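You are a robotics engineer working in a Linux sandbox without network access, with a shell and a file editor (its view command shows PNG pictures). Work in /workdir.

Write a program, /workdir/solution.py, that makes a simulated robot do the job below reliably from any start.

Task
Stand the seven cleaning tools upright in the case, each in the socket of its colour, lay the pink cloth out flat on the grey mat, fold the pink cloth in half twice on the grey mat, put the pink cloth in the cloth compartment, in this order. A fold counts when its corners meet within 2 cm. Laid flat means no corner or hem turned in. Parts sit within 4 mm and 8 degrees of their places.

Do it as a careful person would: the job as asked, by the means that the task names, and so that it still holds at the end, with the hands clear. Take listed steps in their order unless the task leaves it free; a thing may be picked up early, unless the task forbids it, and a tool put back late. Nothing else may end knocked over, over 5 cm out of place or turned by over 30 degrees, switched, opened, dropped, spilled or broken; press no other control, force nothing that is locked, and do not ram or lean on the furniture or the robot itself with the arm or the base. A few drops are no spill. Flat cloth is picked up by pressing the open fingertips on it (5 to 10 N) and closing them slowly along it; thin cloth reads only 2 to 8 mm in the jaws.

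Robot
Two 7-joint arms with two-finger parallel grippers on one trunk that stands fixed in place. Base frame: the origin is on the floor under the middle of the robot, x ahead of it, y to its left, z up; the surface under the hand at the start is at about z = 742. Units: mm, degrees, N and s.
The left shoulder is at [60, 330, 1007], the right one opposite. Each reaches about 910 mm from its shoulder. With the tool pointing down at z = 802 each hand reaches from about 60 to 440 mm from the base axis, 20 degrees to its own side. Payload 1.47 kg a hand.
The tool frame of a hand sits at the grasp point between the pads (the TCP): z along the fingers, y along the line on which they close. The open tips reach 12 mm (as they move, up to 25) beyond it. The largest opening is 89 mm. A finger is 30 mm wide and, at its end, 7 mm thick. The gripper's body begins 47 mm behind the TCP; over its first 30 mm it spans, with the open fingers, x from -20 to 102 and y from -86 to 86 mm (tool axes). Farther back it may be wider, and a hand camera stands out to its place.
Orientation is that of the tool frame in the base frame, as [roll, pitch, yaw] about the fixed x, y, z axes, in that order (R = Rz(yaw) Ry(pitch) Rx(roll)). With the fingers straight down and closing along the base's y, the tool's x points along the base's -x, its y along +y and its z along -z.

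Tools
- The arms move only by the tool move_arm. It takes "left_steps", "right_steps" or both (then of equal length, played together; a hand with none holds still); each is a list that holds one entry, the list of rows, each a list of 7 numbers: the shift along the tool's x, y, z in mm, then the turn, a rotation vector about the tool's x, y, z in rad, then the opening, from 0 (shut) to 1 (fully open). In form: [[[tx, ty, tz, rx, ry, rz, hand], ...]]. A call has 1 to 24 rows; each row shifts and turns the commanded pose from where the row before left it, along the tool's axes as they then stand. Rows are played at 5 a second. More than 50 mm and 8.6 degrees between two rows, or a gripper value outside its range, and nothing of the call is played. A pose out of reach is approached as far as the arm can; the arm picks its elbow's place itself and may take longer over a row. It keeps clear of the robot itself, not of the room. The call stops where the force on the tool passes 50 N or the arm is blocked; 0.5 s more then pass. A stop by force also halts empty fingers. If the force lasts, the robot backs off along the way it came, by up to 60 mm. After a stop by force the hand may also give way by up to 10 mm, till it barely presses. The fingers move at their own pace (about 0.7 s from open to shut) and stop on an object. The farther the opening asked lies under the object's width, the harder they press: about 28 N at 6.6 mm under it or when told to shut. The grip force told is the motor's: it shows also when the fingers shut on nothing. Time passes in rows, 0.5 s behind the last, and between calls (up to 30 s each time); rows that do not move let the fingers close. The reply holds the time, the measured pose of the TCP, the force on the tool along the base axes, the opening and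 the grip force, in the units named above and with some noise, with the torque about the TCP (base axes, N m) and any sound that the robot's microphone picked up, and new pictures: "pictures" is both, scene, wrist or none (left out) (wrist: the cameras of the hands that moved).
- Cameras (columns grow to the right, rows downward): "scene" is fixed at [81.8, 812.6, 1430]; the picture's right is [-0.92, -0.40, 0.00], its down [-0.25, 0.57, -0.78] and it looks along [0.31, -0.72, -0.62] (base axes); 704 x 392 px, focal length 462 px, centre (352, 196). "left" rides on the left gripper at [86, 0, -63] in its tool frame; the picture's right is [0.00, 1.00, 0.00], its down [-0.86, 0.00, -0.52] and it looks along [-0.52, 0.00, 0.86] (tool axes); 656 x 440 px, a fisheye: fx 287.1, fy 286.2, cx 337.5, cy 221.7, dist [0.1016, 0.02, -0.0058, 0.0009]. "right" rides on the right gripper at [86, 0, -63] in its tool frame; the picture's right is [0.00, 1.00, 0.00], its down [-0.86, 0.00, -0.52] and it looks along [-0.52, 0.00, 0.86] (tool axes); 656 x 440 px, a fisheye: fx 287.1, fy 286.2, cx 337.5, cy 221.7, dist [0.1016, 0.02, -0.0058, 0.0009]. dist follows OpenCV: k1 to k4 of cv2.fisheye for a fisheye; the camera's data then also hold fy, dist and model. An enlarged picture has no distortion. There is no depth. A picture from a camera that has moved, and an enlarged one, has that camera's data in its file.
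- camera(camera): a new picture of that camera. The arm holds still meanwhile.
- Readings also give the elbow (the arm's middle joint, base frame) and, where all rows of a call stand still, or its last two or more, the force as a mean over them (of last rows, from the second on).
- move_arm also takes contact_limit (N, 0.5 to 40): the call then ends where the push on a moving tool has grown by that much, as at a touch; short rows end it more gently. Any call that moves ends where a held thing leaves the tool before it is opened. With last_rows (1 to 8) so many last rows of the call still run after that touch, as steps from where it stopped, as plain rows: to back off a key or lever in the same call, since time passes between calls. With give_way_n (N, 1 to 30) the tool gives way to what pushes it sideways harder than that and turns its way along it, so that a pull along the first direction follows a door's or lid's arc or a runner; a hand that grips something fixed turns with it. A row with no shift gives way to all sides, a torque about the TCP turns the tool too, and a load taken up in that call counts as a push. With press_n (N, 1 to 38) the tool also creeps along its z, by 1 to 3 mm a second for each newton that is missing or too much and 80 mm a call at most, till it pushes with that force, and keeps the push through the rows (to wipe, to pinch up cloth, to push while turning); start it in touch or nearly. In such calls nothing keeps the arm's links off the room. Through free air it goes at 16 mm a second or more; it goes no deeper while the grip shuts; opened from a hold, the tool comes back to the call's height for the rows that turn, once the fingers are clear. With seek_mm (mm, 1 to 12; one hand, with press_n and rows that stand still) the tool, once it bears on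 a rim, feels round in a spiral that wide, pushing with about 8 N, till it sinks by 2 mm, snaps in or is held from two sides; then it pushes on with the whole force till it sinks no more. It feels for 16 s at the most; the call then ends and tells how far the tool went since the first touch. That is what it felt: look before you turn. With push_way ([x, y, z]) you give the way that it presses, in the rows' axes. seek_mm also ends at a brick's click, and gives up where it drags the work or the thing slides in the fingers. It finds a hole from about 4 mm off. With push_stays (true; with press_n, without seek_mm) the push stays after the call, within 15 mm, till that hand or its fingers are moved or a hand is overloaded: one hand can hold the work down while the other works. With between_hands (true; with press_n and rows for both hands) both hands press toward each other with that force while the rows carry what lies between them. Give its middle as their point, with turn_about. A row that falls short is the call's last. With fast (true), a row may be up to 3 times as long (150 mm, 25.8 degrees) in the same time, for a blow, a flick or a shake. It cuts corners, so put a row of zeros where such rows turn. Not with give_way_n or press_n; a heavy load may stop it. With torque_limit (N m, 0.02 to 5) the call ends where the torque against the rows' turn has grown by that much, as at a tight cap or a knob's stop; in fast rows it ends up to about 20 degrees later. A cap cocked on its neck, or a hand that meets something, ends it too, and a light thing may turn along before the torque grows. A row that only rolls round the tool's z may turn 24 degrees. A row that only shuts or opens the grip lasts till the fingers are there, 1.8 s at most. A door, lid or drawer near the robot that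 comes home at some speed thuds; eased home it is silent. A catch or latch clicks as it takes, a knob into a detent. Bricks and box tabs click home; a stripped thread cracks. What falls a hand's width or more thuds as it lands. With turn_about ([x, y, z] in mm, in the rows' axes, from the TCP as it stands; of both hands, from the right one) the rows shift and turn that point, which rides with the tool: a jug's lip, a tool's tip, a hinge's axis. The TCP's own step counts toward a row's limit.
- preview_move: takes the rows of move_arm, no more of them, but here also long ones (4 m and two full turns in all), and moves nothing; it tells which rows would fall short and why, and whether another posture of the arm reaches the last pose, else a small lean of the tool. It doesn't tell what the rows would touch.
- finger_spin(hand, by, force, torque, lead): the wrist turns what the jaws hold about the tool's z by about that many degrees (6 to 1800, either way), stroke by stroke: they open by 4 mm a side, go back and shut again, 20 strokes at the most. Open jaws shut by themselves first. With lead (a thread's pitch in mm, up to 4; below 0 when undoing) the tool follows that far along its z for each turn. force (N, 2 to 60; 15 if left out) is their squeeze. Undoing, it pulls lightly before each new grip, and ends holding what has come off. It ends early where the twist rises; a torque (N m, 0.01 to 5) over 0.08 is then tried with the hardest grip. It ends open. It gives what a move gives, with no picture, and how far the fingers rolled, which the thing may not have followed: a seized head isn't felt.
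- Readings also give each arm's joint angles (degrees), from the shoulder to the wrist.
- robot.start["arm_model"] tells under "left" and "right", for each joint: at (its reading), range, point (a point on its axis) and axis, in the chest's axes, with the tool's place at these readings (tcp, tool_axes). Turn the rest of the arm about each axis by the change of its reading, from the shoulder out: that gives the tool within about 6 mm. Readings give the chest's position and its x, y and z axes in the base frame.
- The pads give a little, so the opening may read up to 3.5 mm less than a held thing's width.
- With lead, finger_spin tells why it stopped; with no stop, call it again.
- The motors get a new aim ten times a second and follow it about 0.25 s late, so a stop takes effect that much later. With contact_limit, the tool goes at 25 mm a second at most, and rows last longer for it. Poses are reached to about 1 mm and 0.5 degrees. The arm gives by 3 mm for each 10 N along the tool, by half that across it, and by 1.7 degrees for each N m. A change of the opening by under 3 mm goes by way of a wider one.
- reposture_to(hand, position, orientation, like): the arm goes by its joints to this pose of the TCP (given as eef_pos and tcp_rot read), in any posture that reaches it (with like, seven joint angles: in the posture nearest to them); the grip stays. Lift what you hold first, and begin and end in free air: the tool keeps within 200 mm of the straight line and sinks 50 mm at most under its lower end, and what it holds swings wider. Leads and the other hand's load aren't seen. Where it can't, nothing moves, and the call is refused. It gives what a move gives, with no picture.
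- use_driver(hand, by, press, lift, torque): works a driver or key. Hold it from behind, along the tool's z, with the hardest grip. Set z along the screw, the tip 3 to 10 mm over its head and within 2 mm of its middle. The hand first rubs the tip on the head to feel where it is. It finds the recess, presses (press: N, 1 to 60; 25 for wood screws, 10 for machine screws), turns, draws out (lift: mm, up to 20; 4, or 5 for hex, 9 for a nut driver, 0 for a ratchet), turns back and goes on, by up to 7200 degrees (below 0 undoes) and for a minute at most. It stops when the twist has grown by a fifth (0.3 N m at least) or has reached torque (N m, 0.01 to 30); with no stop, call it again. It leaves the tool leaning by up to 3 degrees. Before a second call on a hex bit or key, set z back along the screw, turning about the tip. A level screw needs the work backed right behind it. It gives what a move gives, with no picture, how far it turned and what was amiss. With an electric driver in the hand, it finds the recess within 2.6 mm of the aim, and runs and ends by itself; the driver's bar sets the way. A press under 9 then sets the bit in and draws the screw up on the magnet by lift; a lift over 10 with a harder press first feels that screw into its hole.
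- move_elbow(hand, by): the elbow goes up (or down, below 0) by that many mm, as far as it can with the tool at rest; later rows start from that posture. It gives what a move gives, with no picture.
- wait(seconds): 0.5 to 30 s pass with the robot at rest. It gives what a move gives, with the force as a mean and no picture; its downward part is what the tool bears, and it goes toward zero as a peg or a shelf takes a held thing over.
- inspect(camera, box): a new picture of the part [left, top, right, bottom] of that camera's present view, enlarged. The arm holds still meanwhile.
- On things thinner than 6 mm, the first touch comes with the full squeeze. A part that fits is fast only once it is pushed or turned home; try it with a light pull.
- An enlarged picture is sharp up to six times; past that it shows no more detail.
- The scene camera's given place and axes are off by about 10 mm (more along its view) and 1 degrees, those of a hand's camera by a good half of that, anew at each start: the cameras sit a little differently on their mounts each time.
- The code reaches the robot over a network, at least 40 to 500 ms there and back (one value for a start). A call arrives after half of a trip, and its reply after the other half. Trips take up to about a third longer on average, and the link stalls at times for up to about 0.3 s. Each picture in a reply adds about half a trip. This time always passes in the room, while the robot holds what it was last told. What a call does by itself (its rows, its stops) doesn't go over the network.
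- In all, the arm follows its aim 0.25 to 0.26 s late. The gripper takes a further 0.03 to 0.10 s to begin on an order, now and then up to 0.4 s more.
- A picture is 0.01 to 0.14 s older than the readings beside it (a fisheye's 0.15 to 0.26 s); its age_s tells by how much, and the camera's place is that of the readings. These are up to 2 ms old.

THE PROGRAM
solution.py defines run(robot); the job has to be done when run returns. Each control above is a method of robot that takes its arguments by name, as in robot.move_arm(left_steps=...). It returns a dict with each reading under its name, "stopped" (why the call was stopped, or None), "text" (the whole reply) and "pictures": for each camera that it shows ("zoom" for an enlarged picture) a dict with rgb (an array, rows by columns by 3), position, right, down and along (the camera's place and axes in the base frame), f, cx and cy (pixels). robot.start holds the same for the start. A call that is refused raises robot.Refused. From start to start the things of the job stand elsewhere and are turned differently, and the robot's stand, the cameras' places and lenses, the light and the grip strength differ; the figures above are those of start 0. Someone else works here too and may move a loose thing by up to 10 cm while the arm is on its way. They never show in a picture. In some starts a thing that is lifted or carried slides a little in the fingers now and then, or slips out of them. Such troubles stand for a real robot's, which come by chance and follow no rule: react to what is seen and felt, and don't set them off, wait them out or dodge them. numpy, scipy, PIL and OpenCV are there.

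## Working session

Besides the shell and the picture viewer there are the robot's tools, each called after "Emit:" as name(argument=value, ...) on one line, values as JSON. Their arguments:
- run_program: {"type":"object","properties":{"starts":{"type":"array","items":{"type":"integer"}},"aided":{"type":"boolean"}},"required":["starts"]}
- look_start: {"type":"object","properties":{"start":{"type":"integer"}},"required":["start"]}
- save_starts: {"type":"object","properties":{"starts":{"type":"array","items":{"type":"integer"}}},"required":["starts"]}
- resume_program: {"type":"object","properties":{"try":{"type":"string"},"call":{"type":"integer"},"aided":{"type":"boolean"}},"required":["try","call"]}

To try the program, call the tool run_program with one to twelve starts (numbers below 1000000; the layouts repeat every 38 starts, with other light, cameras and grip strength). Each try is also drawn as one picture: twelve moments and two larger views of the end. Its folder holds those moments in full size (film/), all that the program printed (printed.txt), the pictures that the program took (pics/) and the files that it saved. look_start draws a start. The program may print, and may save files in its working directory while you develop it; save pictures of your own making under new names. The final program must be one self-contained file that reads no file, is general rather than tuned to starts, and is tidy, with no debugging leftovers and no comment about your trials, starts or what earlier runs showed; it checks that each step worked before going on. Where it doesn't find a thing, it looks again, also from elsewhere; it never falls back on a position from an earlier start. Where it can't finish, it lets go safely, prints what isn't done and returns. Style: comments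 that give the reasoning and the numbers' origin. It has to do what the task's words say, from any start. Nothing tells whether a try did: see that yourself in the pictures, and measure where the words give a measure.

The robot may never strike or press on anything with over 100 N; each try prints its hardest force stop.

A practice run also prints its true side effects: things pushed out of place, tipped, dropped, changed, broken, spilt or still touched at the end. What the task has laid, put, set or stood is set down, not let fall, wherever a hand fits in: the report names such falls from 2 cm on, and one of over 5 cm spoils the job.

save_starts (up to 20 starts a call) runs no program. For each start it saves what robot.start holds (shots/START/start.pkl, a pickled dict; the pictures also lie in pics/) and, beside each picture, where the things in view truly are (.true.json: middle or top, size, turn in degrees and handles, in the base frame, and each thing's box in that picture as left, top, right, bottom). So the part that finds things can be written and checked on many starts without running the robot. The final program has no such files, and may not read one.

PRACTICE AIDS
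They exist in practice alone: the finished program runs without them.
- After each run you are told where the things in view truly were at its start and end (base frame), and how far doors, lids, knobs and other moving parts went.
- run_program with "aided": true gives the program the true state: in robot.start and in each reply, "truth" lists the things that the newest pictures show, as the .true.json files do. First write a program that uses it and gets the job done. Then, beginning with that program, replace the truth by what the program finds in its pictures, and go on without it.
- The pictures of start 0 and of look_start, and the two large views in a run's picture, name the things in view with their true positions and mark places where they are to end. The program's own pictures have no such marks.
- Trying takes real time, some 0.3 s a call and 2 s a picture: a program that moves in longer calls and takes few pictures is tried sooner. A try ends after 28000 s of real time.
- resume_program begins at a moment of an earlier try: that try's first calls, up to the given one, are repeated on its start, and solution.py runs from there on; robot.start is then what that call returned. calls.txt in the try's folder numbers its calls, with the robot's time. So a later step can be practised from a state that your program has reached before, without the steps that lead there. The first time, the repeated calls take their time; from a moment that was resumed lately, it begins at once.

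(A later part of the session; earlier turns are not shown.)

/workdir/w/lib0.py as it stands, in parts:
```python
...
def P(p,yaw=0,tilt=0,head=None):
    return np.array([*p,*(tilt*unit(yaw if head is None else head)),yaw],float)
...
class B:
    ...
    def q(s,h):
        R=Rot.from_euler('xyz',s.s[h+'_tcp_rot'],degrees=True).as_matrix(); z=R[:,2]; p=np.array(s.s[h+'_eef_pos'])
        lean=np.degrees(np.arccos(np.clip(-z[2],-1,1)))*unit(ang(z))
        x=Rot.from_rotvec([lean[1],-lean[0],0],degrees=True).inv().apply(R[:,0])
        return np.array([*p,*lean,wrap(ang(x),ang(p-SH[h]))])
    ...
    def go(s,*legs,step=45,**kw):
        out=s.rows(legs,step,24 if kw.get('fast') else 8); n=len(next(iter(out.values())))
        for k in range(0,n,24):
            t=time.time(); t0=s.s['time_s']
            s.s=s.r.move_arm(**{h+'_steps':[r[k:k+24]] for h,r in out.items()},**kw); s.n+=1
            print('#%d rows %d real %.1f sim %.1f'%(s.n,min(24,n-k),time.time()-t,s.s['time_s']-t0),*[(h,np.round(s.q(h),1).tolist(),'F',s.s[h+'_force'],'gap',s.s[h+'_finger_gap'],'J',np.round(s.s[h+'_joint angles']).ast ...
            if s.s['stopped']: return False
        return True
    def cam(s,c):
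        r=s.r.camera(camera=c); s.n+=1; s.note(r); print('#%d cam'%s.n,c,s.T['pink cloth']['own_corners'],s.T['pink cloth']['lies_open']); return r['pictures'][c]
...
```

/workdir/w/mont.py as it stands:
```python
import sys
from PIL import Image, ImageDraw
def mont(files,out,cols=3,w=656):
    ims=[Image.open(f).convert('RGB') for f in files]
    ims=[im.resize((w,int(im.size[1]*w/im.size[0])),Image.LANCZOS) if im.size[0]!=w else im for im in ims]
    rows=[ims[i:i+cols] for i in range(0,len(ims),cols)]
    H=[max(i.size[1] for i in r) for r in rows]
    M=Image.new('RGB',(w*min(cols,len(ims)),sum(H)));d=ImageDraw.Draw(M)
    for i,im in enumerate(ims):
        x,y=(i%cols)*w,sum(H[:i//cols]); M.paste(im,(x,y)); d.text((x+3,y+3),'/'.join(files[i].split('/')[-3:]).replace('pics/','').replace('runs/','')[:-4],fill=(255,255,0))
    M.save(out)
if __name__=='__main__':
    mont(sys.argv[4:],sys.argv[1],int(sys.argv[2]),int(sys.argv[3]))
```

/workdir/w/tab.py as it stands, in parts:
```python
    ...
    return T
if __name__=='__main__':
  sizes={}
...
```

Emit:
run_program(starts=[1,2,22], aided=true)

```text
start 1: the program ran to its end; ended at 34 s after 24 calls; force stops 0; side effects: kit cloth is still touched; picture: runs/004_start1/film.png
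truly, at the start (base frame, mm): black kit case middle [655.0, 244.0, 755.0], turned -17.0 degrees; blue screen spray middle [418.0, 184.0, 788.0], turned -10.0 degrees; red air duster middle [422.0, 253.0, 792.0], turned 133.0 degrees; purple dropper bottle middle [390.0, 127.0, 779.0], turned -93.0 degrees; yellow keyboard brush middle [484.0, 425.0, 783.0], turned -102.0 degrees; green gel pot middle [546.0, 432.0, 768.0], turned 121.0 degrees; orange swab tube middle [404.0, 461.0, 782.0], turned -68.0 degrees; teal lens pen middle [373.0, 388.0, 778.0], turned 64.0 degrees; pink cloth middle [525.0, -115.0, 762.0], its own corners [[452.0, -50.0, 761.0], [508.0, -105.0, 743.0], [482.0, -160.0, 745.0], [592.0, -44.0, 743.0]], 28% lying open; grey mat top [560.0, -105.0, 742.0], turned -90.0 degrees; cloth compartment top [707.0, 227.0, 746.0], turned -17.0 degrees
truly, at the end (base frame, mm): black kit case middle [655.0, 244.0, 755.0], turned -17.0 degrees; blue screen spray middle [418.0, 184.0, 788.0], turned -10.0 degrees; red air duster middle [422.0, 253.0, 792.0], turned 133.0 degrees; purple dropper bottle middle [390.0, 127.0, 779.0], turned -93.0 degrees; yellow keyboard brush middle [484.0, 425.0, 783.0], turned -102.0 degrees; green gel pot middle [546.0, 432.0, 768.0], turned 121.0 degrees; orange swab tube middle [404.0, 461.0, 782.0], turned -68.0 degrees; teal lens pen middle [373.0, 388.0, 778.0], turned 64.0 degrees; pink cloth middle [520.0, -75.0, 1124.0], its own corners [[518.0, -125.0, 1261.0], [501.0, -115.0, 1108.0], [500.0, -59.0, 952.0], [474.0, -60.0, 1036.0]], 9% lying open; grey mat top [560.0, -105.0, 742.0], turned -90.0 degrees; cloth compartment top [707.0, 227.0, 746.0], turned -17.0 degrees; light switch rocker middle [886.0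, -280.0, 1143.0], turned to 7.0 degrees (shut -7.0, open 7.0)
truly, parts that move: light switch rocker turns from -7 (shut) to 7 (open) degrees: 7 at the start, 7 to 7 on the way, 7 at the end
], [482.0, -160.0, 746.0], [592.0, -44.0, 743.0]] 0.27
#9 rows 9 real 10.7 sim 4.4 ('right', [469.0, -64.8, 772.2, 0.0, -0.4, -41.7], 'F', [-3.0, -1.8, 7.6], 'gap', 5.9, 'J', [18, 22, 15, 124, -10, 35, 82]) 
time_s: 17.8
left_eef_pos: [460.6, 175.1, 1079.8]
left_tcp_rot: [-179.6, -80.0, -75.3]
left_force: [-0.4, -1.1, -0.2]
left_mean force: [-0.08, -0.04, 0.02]
left_moment: [0.0, 0.01, 0.01]
left_finger_gap: 89.0
left_grasp_force: 0.1
left_joint angles: [42.7, -27.4, -46.5, 144.1, 73.0, 61.4, -121.4]
left_elbow: [12.0, 428.0, 1281.8]
right_eef_pos: [469.0, -64.8, 772.2]
right_tcp_rot: [179.7, -0.3, -41.7]
right_force: [-3.0, -1.8, 7.6]
right_mean force: [-2.23, -1.27, 7.17]
right_moment: [-0.07, 0.09, 0.06]
right_finger_gap: 5.9
right_grasp_force: 19.7
right_joint angles: [18.3, 22.4, 14.7, 124.2, -10.4, 34.6, 82.2]
right_elbow: [203.4, -267.2, 1258.9]
right joints allow a turn about the tool's z of: [140.0, -290.0]
chest position: [-0.3, 0.1, 1007.0]
chest axes: [[1.0, 0.0, 0.0002], [0.0, 1.0, 0.0], [-0.0002, 0.0, 1.0]]
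#10 cam right [[445.0, -60.0, 786.0], [505.0, -107.0, 743.0], [484.0, -157.0, 745.0], [592.0, -44.0, 743.0]] 0.26
#11 rows 11 real 12.3 sim 3.6 ('right', [508.3, -110.8, 1244.8, 0.1, 0.4, -59.9], 'F', [-0.5, 0.3, -1.3], 'gap', 5.0, 'J', [18, 22, 15, 39, -6, 118, 89]) 
#12 rows 1 real 2.9 sim 1.1 ('right', [509.3, -105.2, 1249.2, 0.0, 0.0, -60.1], 'F', [-0.1, 0.3, -0.1], 'gap', 5.0, 'J', [22, 30, 12, 25, -8, 125, 89]) 
#13 cam left [[489.0, -93.0, 1262.0], [510.0, -103.0, 1106.0], [521.0, -133.0, 957.0], [552.0, -139.0, 1040.0]] 0.1
#15 rows 8 real 2.9 sim 2.2 ('right', [508.9, -104.8, 1250.4, 0.3, 0.1, -56.5], 'F', [0.4, 1.2, -0.5], 'gap', 5.0, 'J', [24, 33, 12, 19, -9, 128, 85]) 
#16 cam left [[488.0, -94.0, 1263.0], [512.0, -99.0, 1108.0], [523.0, -127.0, 958.0], [556.0, -132.0, 1042.0]] 0.11
#18 rows 15 real 12.1 sim 5.1 ('right', [509.4, -104.5, 1249.7, 0.3, 0.1, 60.1], 'F', [0.4, -0.4, -0.6], 'gap', 4.8, 'J', [23, 29, 10, 27, -6, 124, -32]) 
#19 cam left [[508.0, -127.0, 1262.0], [498.0, -109.0, 1108.0], [517.0, -59.0, 953.0], [493.0, -48.0, 1038.0]] 0.09
#21 rows 8 real 7.1 sim 2.7 ('right', [509.4, -103.8, 1248.2, -0.0, -0.1, 82.8], 'F', [0.7, 1.0, 0.1], 'gap', 4.8, 'J', [24, 33, 10, 20, -7, 128, -54]) 
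#22 cam left [[518.0, -125.0, 1261.0], [500.0, -115.0, 1108.0], [499.0, -58.0, 952.0], [473.0, -59.0, 1036.0]] 0.09
#24 cam right [[518.0, -125.0, 1261.0], [500.0, -115.0, 1108.0], [501.0, -58.0, 952.0], [474.0, -59.0, 1036.0]] 0.09

start 2: the program ran to its end; ended at 38 s after 24 calls; force stops 0; side effects: none; picture: runs/004_start2/film.png
truly, at the start (base frame, mm): black kit case middle [669.0, 285.0, 755.0], turned 95.0 degrees; blue screen spray middle [388.0, 422.0, 788.0], turned 140.0 degrees; red air duster middle [393.0, 69.0, 792.0], turned -86.0 degrees; purple dropper bottle middle [438.0, 153.0, 779.0], turned 37.0 degrees; yellow keyboard brush middle [468.0, 254.0, 783.0], turned -109.0 degrees; green gel pot middle [459.0, 370.0, 768.0], turned 162.0 degrees; orange swab tube middle [512.0, 222.0, 782.0], turned 167.0 degrees; teal lens pen middle [386.0, 183.0, 778.0], turned 171.0 degrees; pink cloth middle [533.0, -195.0, 762.0], its own corners [[459.0, -138.0, 757.0], [520.0, -186.0, 743.0], [504.0, -253.0, 762.0], [578.0, -103.0, 743.0]], 29% lying open; grey mat top [510.0, -155.0, 742.0], turned -90.0 degrees; cloth compartment top [663.0, 340.0, 746.0], turned 95.0 degrees
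truly, at the end (base frame, mm): black kit case middle [669.0, 285.0, 755.0], turned 95.0 degrees; blue screen spray middle [388.0, 422.0, 788.0], turned 140.0 degrees; red air duster middle [393.0, 69.0, 792.0], turned -86.0 degrees; purple dropper bottle middle [438.0, 153.0, 779.0], turned 37.0 degrees; yellow keyboard brush middle [468.0, 254.0, 783.0], turned -109.0 degrees; green gel pot middle [459.0, 370.0, 768.0], turned 162.0 degrees; orange swab tube middle [512.0, 222.0, 782.0], turned 167.0 degrees; teal lens pen middle [386.0, 183.0, 778.0], turned 171.0 degrees; pink cloth middle [533.0, -194.0, 762.0], its own corners [[458.0, -139.0, 759.0], [520.0, -186.0, 743.0], [505.0, -254.0, 761.0], [570.0, -102.0, 743.0]], 28% lying open; grey mat top [510.0, -155.0, 742.0], turned -90.0 degrees; cloth compartment top [663.0, 340.0, 746.0], turned 95.0 degrees; light switch rocker middle [836.0, -330.0, 1143.0], turned to 7.0 degrees (shut -7.0, open 7.0)
truly, parts that move: light switch rocker turns from -7 (shut) to 7 (open) degrees: 7 at the start, 7 to 7 on the way, 7 at the end
right', [571.5, -124.5, 768.9, 0.9, 0.2, 63.8], 'F', [2.0, -2.7, 7.4], 'gap', 8.7, 'J', [19, 31, 3, 110, -3, 38, -40]) 
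time_s: 21.8
left_eef_pos: [410.3, 125.1, 1079.7]
left_tcp_rot: [-179.6, -79.7, -75.7]
left_force: [0.0, 0.1, -0.7]
left_mean force: [0.06, -0.08, -0.06]
left_moment: [-0.01, -0.02, 0.02]
left_finger_gap: 88.6
left_grasp_force: 0.1
left_joint angles: [45.7, -39.9, -37.8, 154.1, 75.8, 47.6, -118.7]
left_elbow: [-27.1, 462.7, 1257.5]
right_eef_pos: [571.5, -124.5, 768.9]
right_tcp_rot: [179.3, -0.6, 63.8]
right_force: [2.0, -2.7, 7.4]
right_mean force: [2.44, -1.66, 6.75]
right_moment: [-0.13, -0.06, 0.03]
right_finger_gap: 8.7
right_grasp_force: 5.8
right_joint angles: [19.0, 30.9, 3.1, 110.0, -2.8, 38.2, -39.9]
right_elbow: [243.8, -264.8, 1232.7]
right joints allow a turn about the tool's z of: [250.0, -170.0]
chest position: [-0.0, 0.1, 1007.0]
chest axes: [[1.0, 0.0, 0.0001], [0.0, 1.0, 0.0], [-0.0001, 0.0, 1.0]]
#10 cam right [[458.0, -139.0, 759.0], [520.0, -186.0, 743.0], [505.0, -254.0, 761.0], [578.0, -105.0, 743.0]] 0.27
#11 rows 19 real 2.8 sim 1.7 ('right', [573.2, -121.1, 827.4, 0.9, 0.3, 64.1], 'F', [1.6, 1.0, 4.6], 'gap', 0.1, 'J', [18, 25, 4, 108, -2, 46, -40]) stopped in row 3 (right hand): the held thing left the tool; the commanded pose is now the measured one
#12 rows 16 real 2.2 sim 4.0 ('right', [461.8, -153.8, 1242.6, -1.1, -0.2, -60.1], 'F', [-0.8, 0.2, -0.7], 'gap', 0.1, 'J', [24, 5, 0, 64, 0, 112, 84]) 
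#13 cam left [[458.0, -139.0, 759.0], [520.0, -186.0, 743.0], [505.0, -254.0, 761.0], [570.0, -102.0, 743.0]] 0.28
#15 rows 8 real 1.3 sim 3.1 ('right', [460.8, -155.4, 1249.6, 0.3, 0.0, 0.1], 'F', [-0.7, 0.2, -0.1], 'gap', 0.1, 'J', [22, 4, 2, 64, 0, 112, 24]) 
#16 cam left [[458.0, -139.0, 759.0], [520.0, -186.0, 743.0], [505.0, -254.0, 761.0], [570.0, -102.0, 743.0]] 0.28
#18 rows 8 real 1.6 sim 3.1 ('right', [459.8, -154.0, 1250.6, -0.1, -0.1, 59.9], 'F', [0.5, -0.4, -0.2], 'gap', 0.1, 'J', [20, 4, 5, 63, 0, 112, -36]) 
#19 cam left [[458.0, -139.0, 759.0], [520.0, -186.0, 743.0], [505.0, -254.0, 761.0], [570.0, -102.0, 743.0]] 0.28
#21 rows 8 real 1.5 sim 3.1 ('right', [460.8, -155.3, 1249.3, -0.0, -0.1, 120.2], 'F', [-0.2, -0.1, 1.6], 'gap', 0.1, 'J', [17, 4, 7, 64, -1, 112, -96]) 
#22 cam left [[458.0, -139.0, 759.0], [520.0, -186.0, 743.0], [505.0, -254.0, 761.0], [570.0, -102.0, 743.0]] 0.28
#24 cam right [[458.0, -139.0, 759.0], [520.0, -186.0, 743.0], [505.0, -254.0, 761.0], [570.0, -102.0, 743.0]] 0.28

start 22: the program ran to its end; ended at 34 s after 24 calls; force stops 0; side effects: kit cloth is still touched; picture: runs/004_start22/film.png
truly, at the start (base frame, mm): black kit case middle [748.0, 220.0, 755.0], turned 12.0 degrees; blue screen spray middle [466.0, 206.0, 788.0], turned -58.0 degrees; red air duster middle [613.0, 378.0, 792.0], turned 85.0 degrees; purple dropper bottle middle [470.0, 378.0, 779.0], turned 137.0 degrees; yellow keyboard brush middle [520.0, 229.0, 783.0], turned -53.0 degrees; green gel pot middle [457.0, 457.0, 768.0], turned 148.0 degrees; orange swab tube middle [481.0, 85.0, 782.0], turned -151.0 degrees; teal lens pen middle [554.0, 402.0, 778.0], turned -142.0 degrees; pink cloth middle [583.0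, -103.0, 762.0], its own corners [[494.0, -73.0, 752.0], [556.0, -118.0, 743.0], [572.0, -158.0, 754.0], [605.0, 0.0, 743.0]], 25% lying open; grey mat top [610.0, -155.0, 742.0], turned -90.0 degrees; cloth compartment top [802.0, 232.0, 746.0], turned 12.0 degrees
truly, at the end (base frame, mm): black kit case middle [748.0, 220.0, 755.0], turned 12.0 degrees; blue screen spray middle [466.0, 206.0, 788.0], turned -58.0 degrees; red air duster middle [613.0, 378.0, 792.0], turned 85.0 degrees; purple dropper bottle middle [470.0, 378.0, 779.0], turned 137.0 degrees; yellow keyboard brush middle [520.0, 229.0, 783.0], turned -53.0 degrees; green gel pot middle [457.0, 457.0, 768.0], turned 148.0 degrees; orange swab tube middle [481.0, 85.0, 782.0], turned -151.0 degrees; teal lens pen middle [554.0, 402.0, 778.0], turned -142.0 degrees; pink cloth middle [541.0, -167.0, 1070.0], its own corners [[548.0, -154.0, 1009.0], [559.0, -208.0, 921.0], [566.0, -121.0, 981.0], [520.0, -131.0, 1172.0]], 13% lying open; grey mat top [610.0, -155.0, 742.0], turned -90.0 degrees; cloth compartment top [802.0, 232.0, 746.0], turned 12.0 degrees; light switch rocker middle [936.0, -330.0, 1143.0], turned to 7.0 degrees (shut -7.0, open 7.0)
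truly, parts that move: light switch rocker turns from -7 (shut) to 7 (open) degrees: 7 at the start, 7 to 7 on the way, 7 at the end
.0, -118.0, 743.0], [567.0, -169.0, 750.0], [605.0, 0.0, 743.0]] 0.25
#9 rows 9 real 20.2 sim 8.1 ('right', [603.8, -20.5, 769.7, 0.8, -0.1, 77.7], 'F', [2.4, -0.5, 7.5], 'gap', 6.1, 'J', [24, 44, 7, 88, -7, 48, -44]) 
time_s: 21.3
left_eef_pos: [509.8, 124.7, 1079.4]
left_tcp_rot: [179.7, -80.1, -74.6]
left_force: [0.3, 0.7, 0.4]
left_mean force: [-0.04, 0.05, 0.02]
left_moment: [0.02, 0.01, 0.05]
left_finger_gap: 88.8
left_grasp_force: 0.0
left_joint angles: [44.2, -12.3, -41.9, 135.2, 85.8, 64.9, -124.7]
left_elbow: [67.9, 372.0, 1300.1]
right_eef_pos: [603.8, -20.5, 769.7]
right_tcp_rot: [179.2, -0.1, 77.7]
right_force: [2.4, -0.5, 7.5]
right_mean force: [1.79, -0.33, 6.66]
right_moment: [-0.06, -0.05, -0.01]
right_finger_gap: 6.1
right_grasp_force: 3.4
right_joint angles: [24.2, 43.5, 7.0, 88.2, -7.1, 48.1, -43.7]
right_elbow: [274.3, -227.1, 1185.6]
right joints allow a turn about the tool's z of: [250.0, -150.0]
chest position: [-0.1, 0.1, 1006.9]
chest axes: [[1.0, 0.0, 0.0001], [0.0, 1.0, 0.0], [-0.0001, 0.0, 1.0]]
#10 cam right [[495.0, -74.0, 751.0], [556.0, -118.0, 743.0], [567.0, -169.0, 750.0], [605.0, 0.0, 743.0]] 0.24
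#11 rows 21 real 13.7 sim 5.3 ('right', [565.3, -147.6, 1214.0, -0.4, 0.0, -48.7], 'F', [-0.2, 0.1, -0.6], 'gap', 2.4, 'J', [22, 35, -8, 24, 5, 122, 67]) 
#12 rows 2 real 2.0 sim 0.9 ('right', [564.0, -147.2, 1215.2, -0.4, 0.0, -49.4], 'F', [-0.3, -0.4, -0.4], 'gap', 2.4, 'J', [22, 35, -8, 24, 6, 122, 68]) 
#13 cam left [[546.0, -137.0, 1000.0], [496.0, -143.0, 914.0], [591.0, -166.0, 974.0], [572.0, -105.0, 1168.0]] 0.14
#15 rows 7 real 2.1 sim 1.5 ('right', [562.2, -149.5, 1218.3, -0.2, 0.1, -42.3], 'F', [0.4, -0.4, 0.1], 'gap', 2.4, 'J', [21, 38, -6, 17, 4, 125, 61]) 
#16 cam left [[544.0, -143.0, 1003.0], [498.0, -162.0, 917.0], [592.0, -159.0, 976.0], [565.0, -106.0, 1171.0]] 0.13
#18 rows 13 real 3.4 sim 2.0 ('right', [559.9, -151.4, 1224.0, 0.1, 0.4, -19.0], 'F', [0.0, 0.3, -0.2], 'gap', 2.4, 'J', [20, 36, -3, 21, 2, 124, 38]) 
#19 cam left [[542.0, -150.0, 1006.0], [534.0, -197.0, 919.0], [576.0, -127.0, 978.0], [535.0, -114.0, 1172.0]] 0.12
#21 rows 18 real 3.3 sim 2.0 ('right', [558.6, -153.3, 1226.4, 0.4, 0.4, 4.2], 'F', [0.6, 0.3, -0.2], 'gap', 2.4, 'J', [19, 36, 1, 18, 0, 125, 16]) 
#22 cam left [[545.0, -154.0, 1008.0], [553.0, -208.0, 920.0], [567.0, -121.0, 981.0], [521.0, -130.0, 1172.0]] 0.13
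#24 cam right [[547.0, -153.0, 1009.0], [550.0, -208.0, 920.0], [567.0, -123.0, 980.0], [521.0, -130.0, 1172.0]] 0.13
```

```bash
cd /workdir; ls runs/004_start1/pics/*.png | xargs -n1 basename | tr '\n' ' '; python3 w/mont.py w/a.png 3 656 runs/004_start{1,2,22}/pics/004_zoom.png runs/004_start{1,2,22}/pics/005_zoom.png
```

```text
000_left.png 000_right.png 000_scene.png 004_right.png 005_zoom.png 006_zoom.png 010_right.png 013_right.png 016_left.png 018_zoom.png 020_left.png 021_zoom.png 024_left.png 025_zoom.png 027_left.png 028_zoom.png 029_right.png Traceback (most recent call last):
  File "/workdir/w/mont.py", line 13, in <module>
    mont(sys.argv[4:],sys.argv[1],int(sys.argv[2]),int(sys.argv[3]))
    ~~~~^^^^^^^^^^^^^^^^^^^^^^^^^^^^^^^^^^^^^^^^^^^^^^^^^^^^^^^^^^^^
  File "/workdir/w/mont.py", line 4, in mont
    ims=[Image.open(f).convert('RGB') for f in files]
         ~~~~~~~~~~^^^
    fp = builtins.open(filename, "rb")
FileNotFoundError: [Errno 2] No such file or directory: 'runs/004_start1/pics/004_zoom.png'
```

View /workdir/w/a.png

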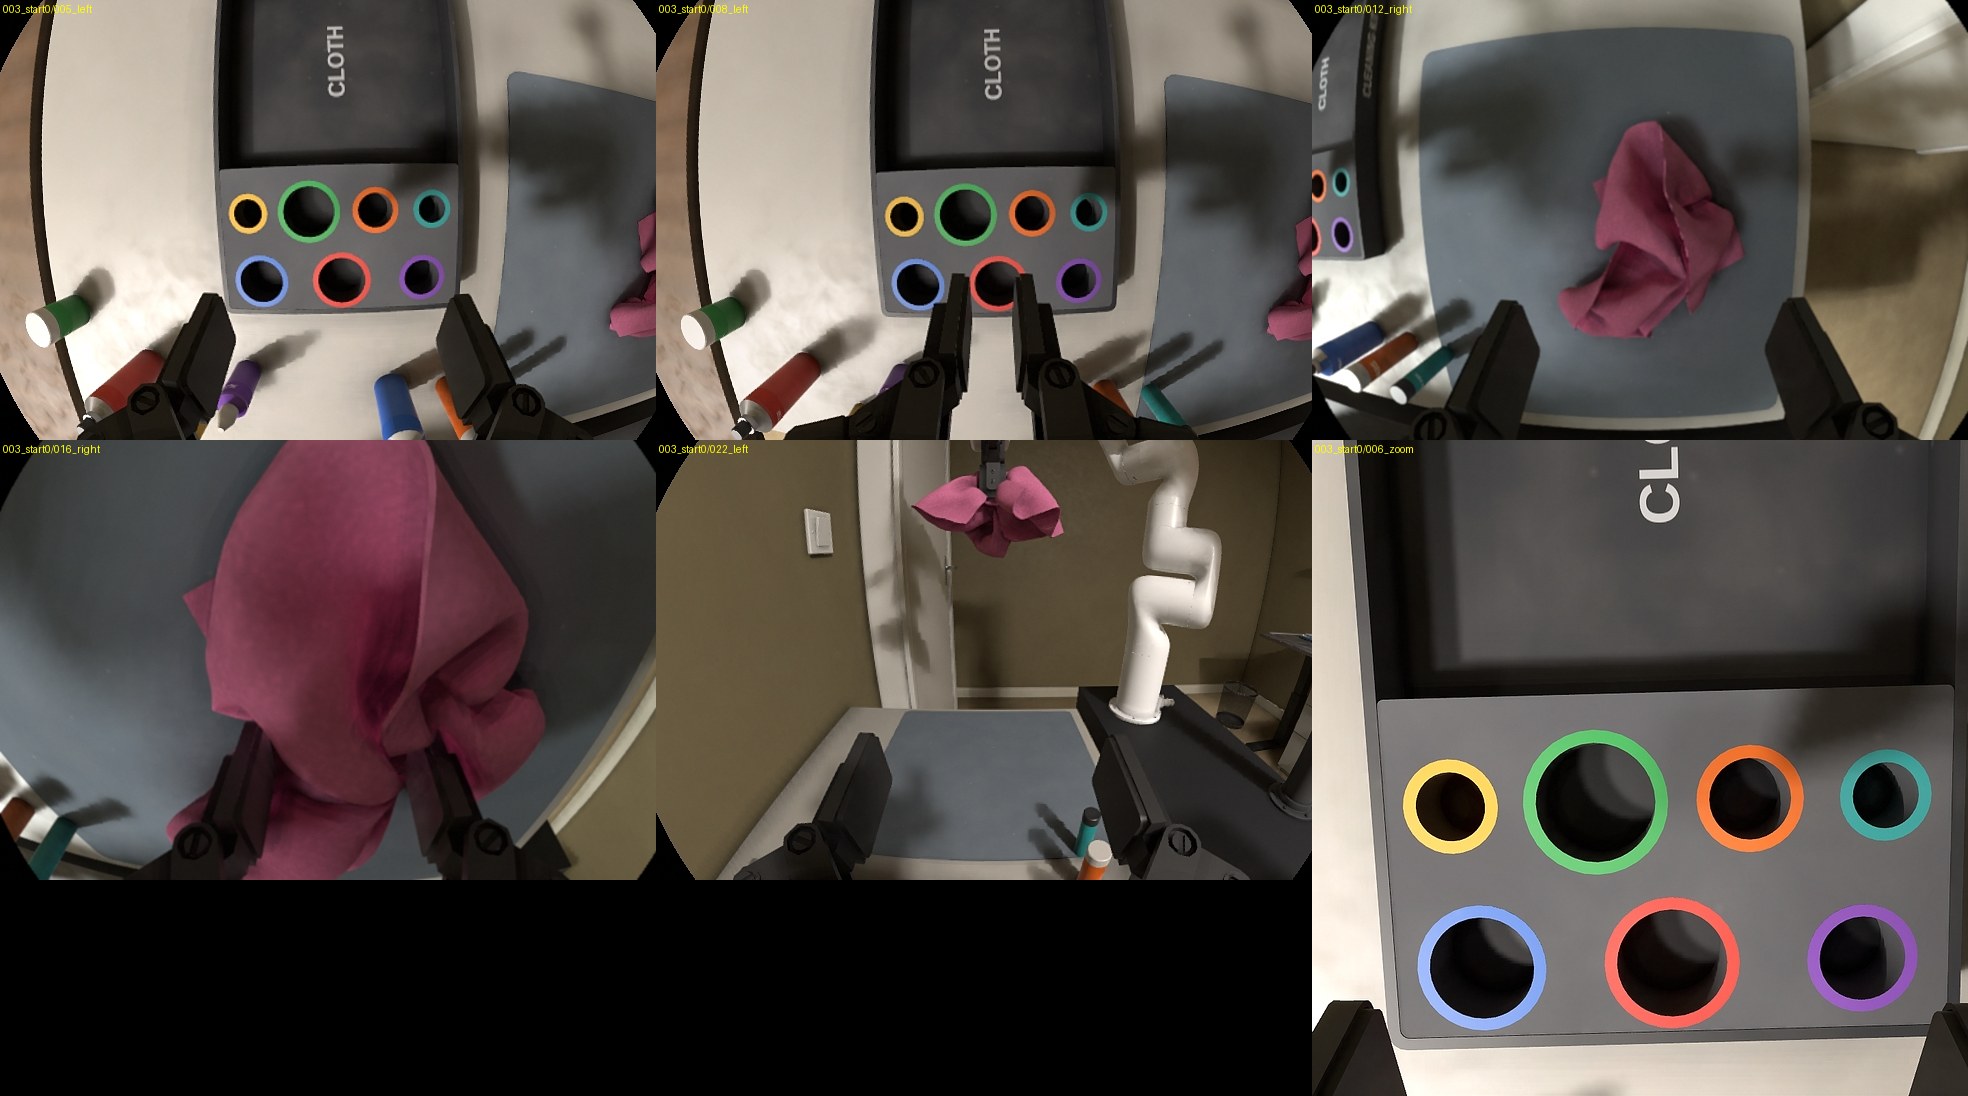

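```bash
cd /workdir; cat > w/mont.py <<'E'
"""mont.py cols width spec...   spec = file | rundir:kind:slice (kind may be empty); writes w/a.png"""
import sys,glob,os
from PIL import Image, ImageDraw
def mont(files,out,cols=3,w=656,hmax=None):
    ims=[Image.open(f).convert('RGB') for f in files]
    hmax=hmax or w
    def fit(im):
        k=min(w/im.size[0],hmax/im.size[1]); return im.resize((int(im.size[0]*k),int(im.size[1]*k)),Image.LANCZOS)
    ims=[fit(i) for i in ims]
    rows=[ims[i:i+cols] for i in range(0,len(ims),cols)]
    H=[max(i.size[1] for i in r) for r in rows]
    M=Image.new('RGB',(max(sum(i.size[0] for i in r) for r in rows),sum(H)));d=ImageDraw.Draw(M)
    for i,im in enumerate(ims):
        x,y=sum(j.size[0] for j in rows[i//cols][:i%cols]),sum(H[:i//cols]); M.paste(im,(x,y)); d.text((x+3,y+3),files[i].replace('pics/','').replace('runs/','')[:-4],fill=(255,255,0))
    M.save(out)
def expand(s):
    if ':' not in s: return [s]
    d,k,sl=s.split(':',2)
    fs=sorted(f for f in glob.glob(f'runs/{d}/pics/*{k}.png') if '/000_' not in f)
    if ',' in sl or (sl and ':' not in sl): return [fs[int(i)] for i in sl.split(',') if i]
    return fs[slice(*[int(v) if v else None for v in sl.split(':')])] if sl else fs
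if __name__=='__main__':
    if os.path.exists('w/a.png'): os.remove('w/a.png')
    mont([f for s in sys.argv[3:] for f in expand(s)],'w/a.png',int(sys.argv[1]),int(sys.argv[2]))
E
python3 w/mont.py 3 520 004_start{1,2,22}:zoom:0 004_start{1,2,22}:zoom:1 004_start{1,2,22}:right:2
```

```text
(no output)
```

View /workdir/w/a.png

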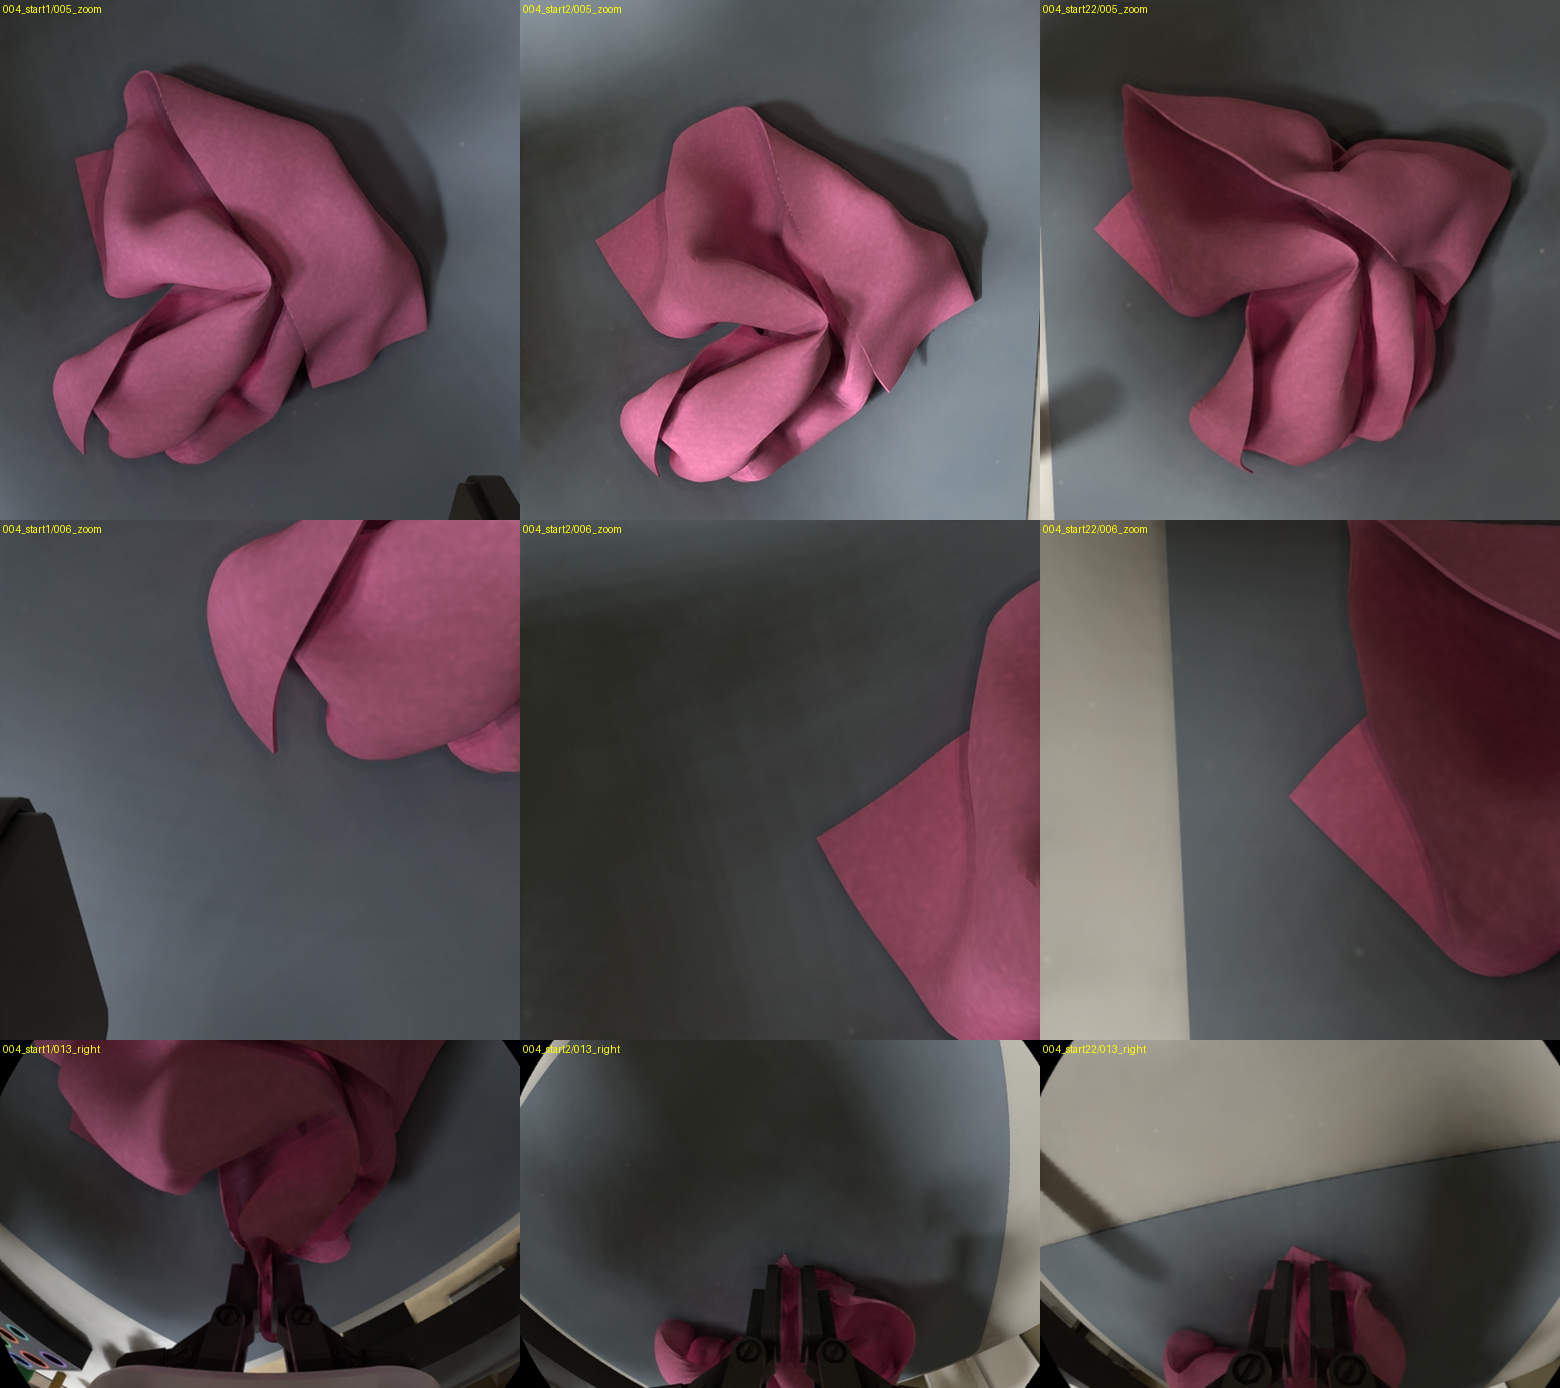

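```bash
cd /workdir; python3 w/mont.py 6 500 004_start1:zoom:2,4,5 004_start22:zoom:2,4,5  004_start1:left:0  004_start1:right:3 004_start22:right:3; grep -h "^#[5-9] rows" runs/004_start{2,22}/printed.txt | cut -c1-200
```

```text
#6 rows 14 real 3.1 sim 4.6 ('right', [569.4, -122.1, 784.2, 0.4, -0.2, 63.8], 'F', [-0.9, 0.7, 1.2], 'gap', 39.4, 'J', [20, 29, 3, 110, -3, 41, -40]) 
#7 rows 1 real 3.9 sim 1.9 ('right', [568.6, -123.8, 768.5, -0.1, 0.2, 63.8], 'F', [-0.1, -0.1, 1.6], 'gap', 39.4, 'J', [19, 31, 3, 110, -2, 40, -40]) stopped in row 1 (right hand): the force on the t
#9 rows 9 real 16.0 sim 8.7 ('right', [571.5, -124.5, 768.9, 0.9, 0.2, 63.8], 'F', [2.0, -2.7, 7.4], 'gap', 8.7, 'J', [19, 31, 3, 110, -3, 38, -40]) 
#6 rows 15 real 3.2 sim 4.7 ('right', [601.9, -19.9, 785.9, 0.1, 0.1, 77.8], 'F', [-0.1, -0.2, -0.1], 'gap', 39.9, 'J', [24, 42, 7, 88, -6, 50, -44]) 
#7 rows 1 real 3.3 sim 1.8 ('right', [601.0, -20.9, 769.4, 0.2, 0.2, 77.8], 'F', [0.7, -0.2, 1.4], 'gap', 39.9, 'J', [24, 43, 7, 88, -7, 48, -44]) stopped in row 1 (right hand): the force on the tool 
#9 rows 9 real 20.2 sim 8.1 ('right', [603.8, -20.5, 769.7, 0.8, -0.1, 77.7], 'F', [2.4, -0.5, 7.5], 'gap', 6.1, 'J', [24, 44, 7, 88, -7, 48, -44]) 
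```

View /workdir/w/a.png

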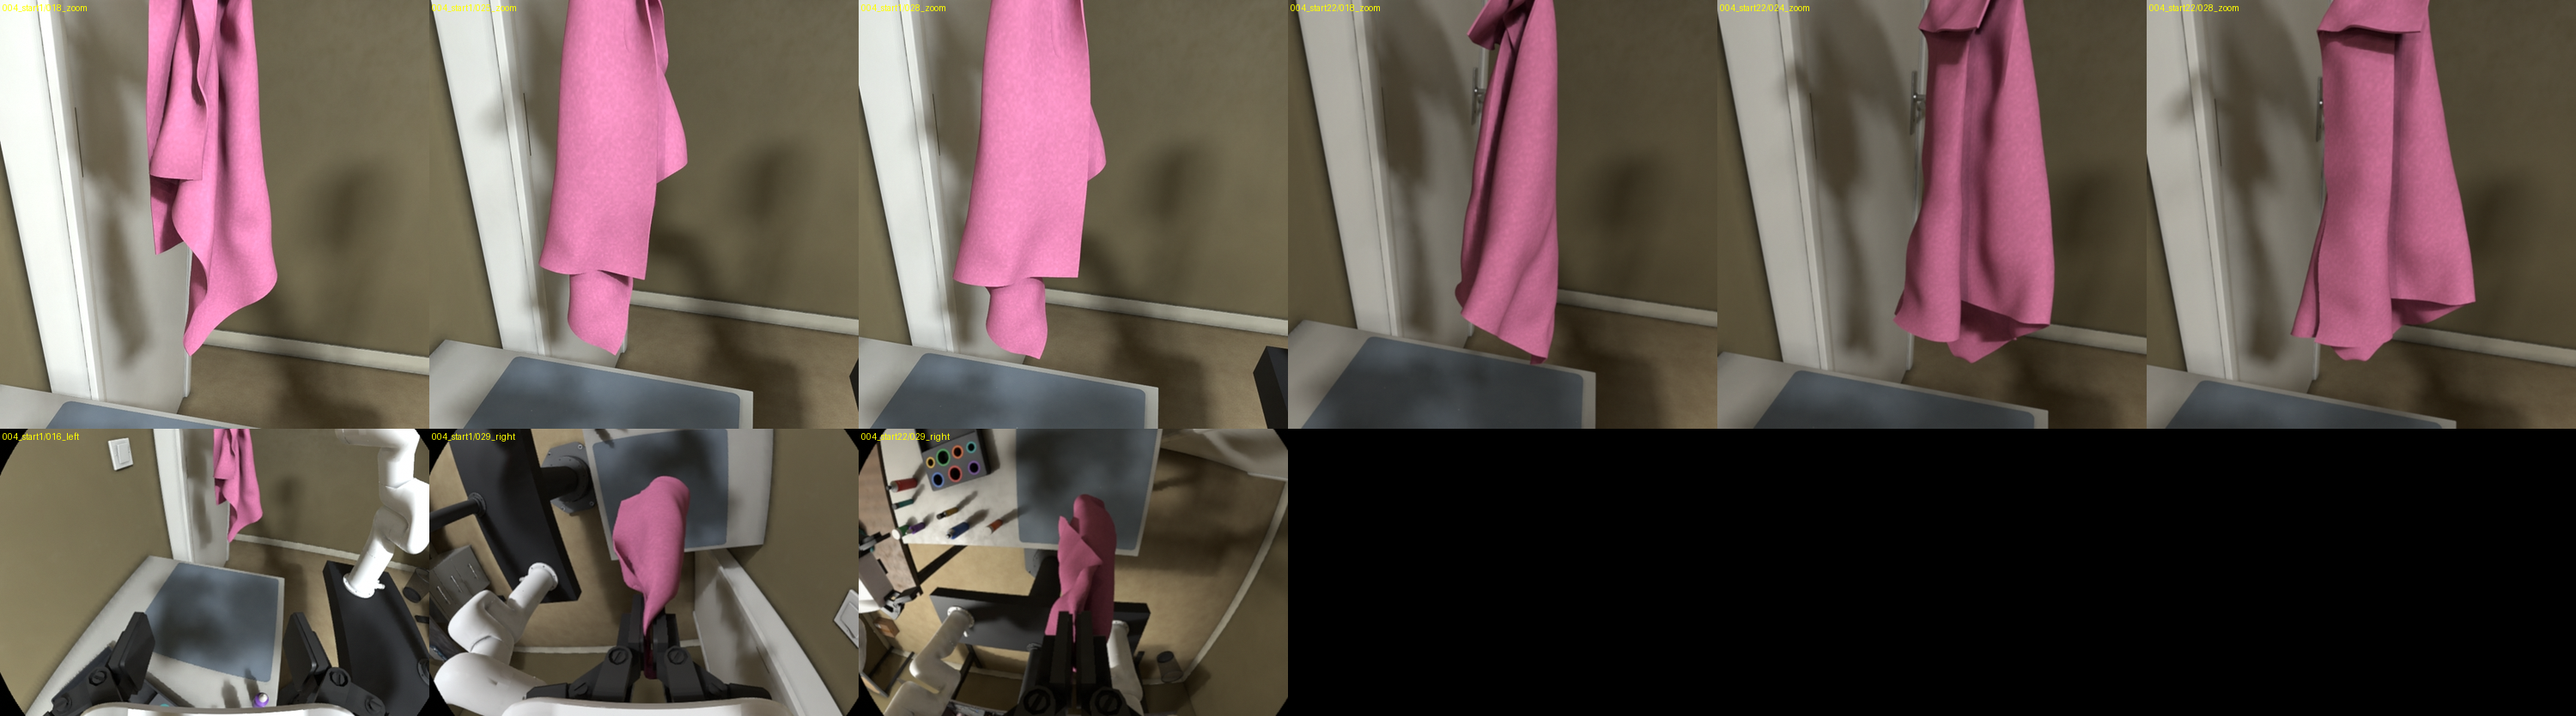

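```bash
cd /workdir; cat >> w/lib0.py <<'E'
import builtins
_log=open('log.txt','w')
def print(*a): builtins.print(*a,file=_log,flush=True)
E
cat w/lib0.py - > solution.py <<'E'
def run(robot):
    b=B(robot)
    b.go({'right':P([540,50,1070],80),'left':P([400,330,1000],-30,20)})
    b.go({'right':P([540,-240,778],80)},{'right':50,'n':2},{'right':P([540,-240,860],80)},step=25)
    b.go({'right':[*P([500,-100,930],0,28),89]})
    b.cam('right')
    # finger length against the opening
    for op in (89,75,60,45,30,15,0):
        b.go({'right':[*P([700,-200,775 if op<70 else 768],0),op]})
        b.go({'right':P([700,-200,745],0)},contact_limit=4,step=3)
        b.go({'right':op,'n':4},press_n=5); print('OP',op,b.q('right')[2],b.s['right_mean force'])
    b.go({'right':P([700,-200,800],0)})
    for d in ([0,0,0],[0,0,0],[.5,0,0],[.5,0,0],[-.5,0,0],[-.5,0,0],[0,1,0],[0,-1,0],[0,20,0],[0,-20,0],[0,0,0],[20,0,0],[-20,0,0],[0,0,0],[0,0,-20],[0,0,20]):
        b.s=robot.move_arm(right_steps=[[[*d,0,0,0,0]]]); print(d,np.round(b.q('right'),1))
E
```

```text
(no output)
```

Emit:
resume_program(try="004_start1", call=24, aided=true)

```text
start 1: the program ran to its end; ended at 103 s after 42 calls; force stops 0; side effects: none; picture: runs/005_start1/film.png
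truly, at the start (base frame, mm): black kit case middle [655.0, 244.0, 755.0], turned -17.0 degrees; blue screen spray middle [418.0, 184.0, 788.0], turned -10.0 degrees; red air duster middle [422.0, 253.0, 792.0], turned 133.0 degrees; purple dropper bottle middle [390.0, 127.0, 779.0], turned -93.0 degrees; yellow keyboard brush middle [484.0, 425.0, 783.0], turned -102.0 degrees; green gel pot middle [546.0, 432.0, 768.0], turned 121.0 degrees; orange swab tube middle [404.0, 461.0, 782.0], turned -68.0 degrees; teal lens pen middle [373.0, 388.0, 778.0], turned 64.0 degrees; pink cloth middle [525.0, -115.0, 762.0], its own corners [[452.0, -50.0, 761.0], [508.0, -105.0, 743.0], [482.0, -160.0, 745.0], [592.0, -44.0, 743.0]], 28% lying open; grey mat top [560.0, -105.0, 742.0], turned -90.0 degrees; cloth compartment top [707.0, 227.0, 746.0], turned -17.0 degrees
truly, at the end (base frame, mm): black kit case middle [655.0, 244.0, 755.0], turned -17.0 degrees; blue screen spray middle [418.0, 184.0, 788.0], turned -10.0 degrees; red air duster middle [422.0, 253.0, 792.0], turned 133.0 degrees; purple dropper bottle middle [390.0, 127.0, 779.0], turned -93.0 degrees; yellow keyboard brush middle [484.0, 425.0, 783.0], turned -102.0 degrees; green gel pot middle [546.0, 432.0, 768.0], turned 121.0 degrees; orange swab tube middle [404.0, 461.0, 782.0], turned -68.0 degrees; teal lens pen middle [373.0, 388.0, 778.0], turned 64.0 degrees; pink cloth middle [558.0, -121.0, 755.0], its own corners [[530.0, -279.0, 775.0], [525.0, -161.0, 745.0], [548.0, 44.0, 748.0], [517.0, -23.0, 743.0]], 32% lying open; grey mat top [560.0, -105.0, 742.0], turned -90.0 degrees; cloth compartment top [707.0, 227.0, 746.0], turned -17.0 degrees; light switch rocker middle [886.0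, -280.0, 1143.0], turned to 7.0 degrees (shut -7.0, open 7.0)
truly, parts that move: light switch rocker turns from -7 (shut) to 7 (open) degrees: 7 at the start, 7 to 7 on the way, 7 at the end
```

```bash
cd /workdir; d=$(ls -d runs/* | tail -1); ls $d; grep -v "^#.*rows" $d/log.txt; head -3 $d/log.txt | cut -c1-100; python3 w/mont.py 1 656 ${d#runs/}:right:-1
```

```text
calls.txt
film
film.png
log.txt
pics
printed.txt
solution.py
#4 cam right [[530.0, -279.0, 775.0], [525.0, -161.0, 745.0], [548.0, 44.0, 748.0], [517.0, -23.0, 743.0]] 0.32
OP 89 754.3 [-2.36, -1.03, 4.26]
OP 75 759.2 [-1.87, -0.32, 4.69]
OP 60 763.0 [-3.13, -0.72, 5.13]
OP 45 765.4 [-2.54, -0.74, 4.14]
OP 30 766.9 [-3.09, -0.77, 5.21]
OP 15 767.2 [-2.02, -0.79, 4.62]
OP 0 766.3 [-2.59, -0.77, 4.3]
[0, 0, 0] [ 6.998e+02 -2.002e+02  7.962e+02 -2.000e-01 -1.000e-01 -1.000e-01]
[0, 0, 0] [ 6.998e+02 -2.001e+02  7.962e+02 -2.000e-01 -1.000e-01 -1.000e-01]
[0.5, 0, 0] [ 7.009e+02 -2.002e+02  7.963e+02 -2.000e-01 -1.000e-01 -1.000e-01]
[0.5, 0, 0] [ 7.016e+02 -2.003e+02  7.961e+02 -2.000e-01 -1.000e-01 -1.000e-01]
[-0.5, 0, 0] [ 7.014e+02 -2.004e+02  7.963e+02 -2.000e-01 -1.000e-01 -1.000e-01]
[-0.5, 0, 0] [ 7.004e+02 -2.004e+02  7.964e+02 -2.000e-01 -1.000e-01 -1.000e-01]
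[0, 1, 0] [ 7.005e+02 -2.004e+02  7.965e+02 -2.000e-01 -1.000e-01 -1.000e-01]
[0, -1, 0] [ 6.996e+02 -2.005e+02  7.962e+02 -2.000e-01 -1.000e-01 -1.000e-01]
[0, 20, 0] [ 6.998e+02 -2.201e+02  7.958e+02 -2.000e-01 -1.000e-01 -1.000e-01]
[0, -20, 0] [ 7.013e+02 -2.009e+02  7.964e+02 -2.000e-01  0.000e+00 -1.000e-01]
[0, 0, 0] [ 7.011e+02 -2.012e+02  7.962e+02 -2.000e-01 -1.000e-01 -1.000e-01]
[20, 0, 0] [ 7.205e+02 -2.011e+02  7.954e+02 -3.000e-01  0.000e+00 -1.000e-01]
[-20, 0, 0] [ 6.999e+02 -2.005e+02  7.953e+02 -1.000e-01 -1.000e-01 -1.000e-01]
[0, 0, 0] [ 7.004e+02 -2.004e+02  7.954e+02 -2.000e-01 -1.000e-01 -1.000e-01]
[0, 0, -20] [ 7.009e+02 -2.006e+02  8.155e+02 -1.000e-01 -1.000e-01 -1.000e-01]
[0, 0, 20] [ 7.010e+02 -2.007e+02  7.957e+02 -2.000e-01 -1.000e-01 -1.000e-01]
#1 rows 15 real 12.9 sim 4.0 ('left', [399.0, 331.3, 998.8, 17.6, -10.2, -30.1], 'F', [0.4, 0.0, -0.
#2 rows 23 real 21.1 sim 5.9 ('right', [539.7, -239.2, 861.7, -0.1, -0.1, 79.9], 'F', [-0.1, 0.0, 0.
#3 rows 14 real 2.8 sim 3.8 ('right', [500.6, -100.2, 930.2, 28.3, -0.0, 0.0], 'F', [0.1, -0.1, -0.4
```

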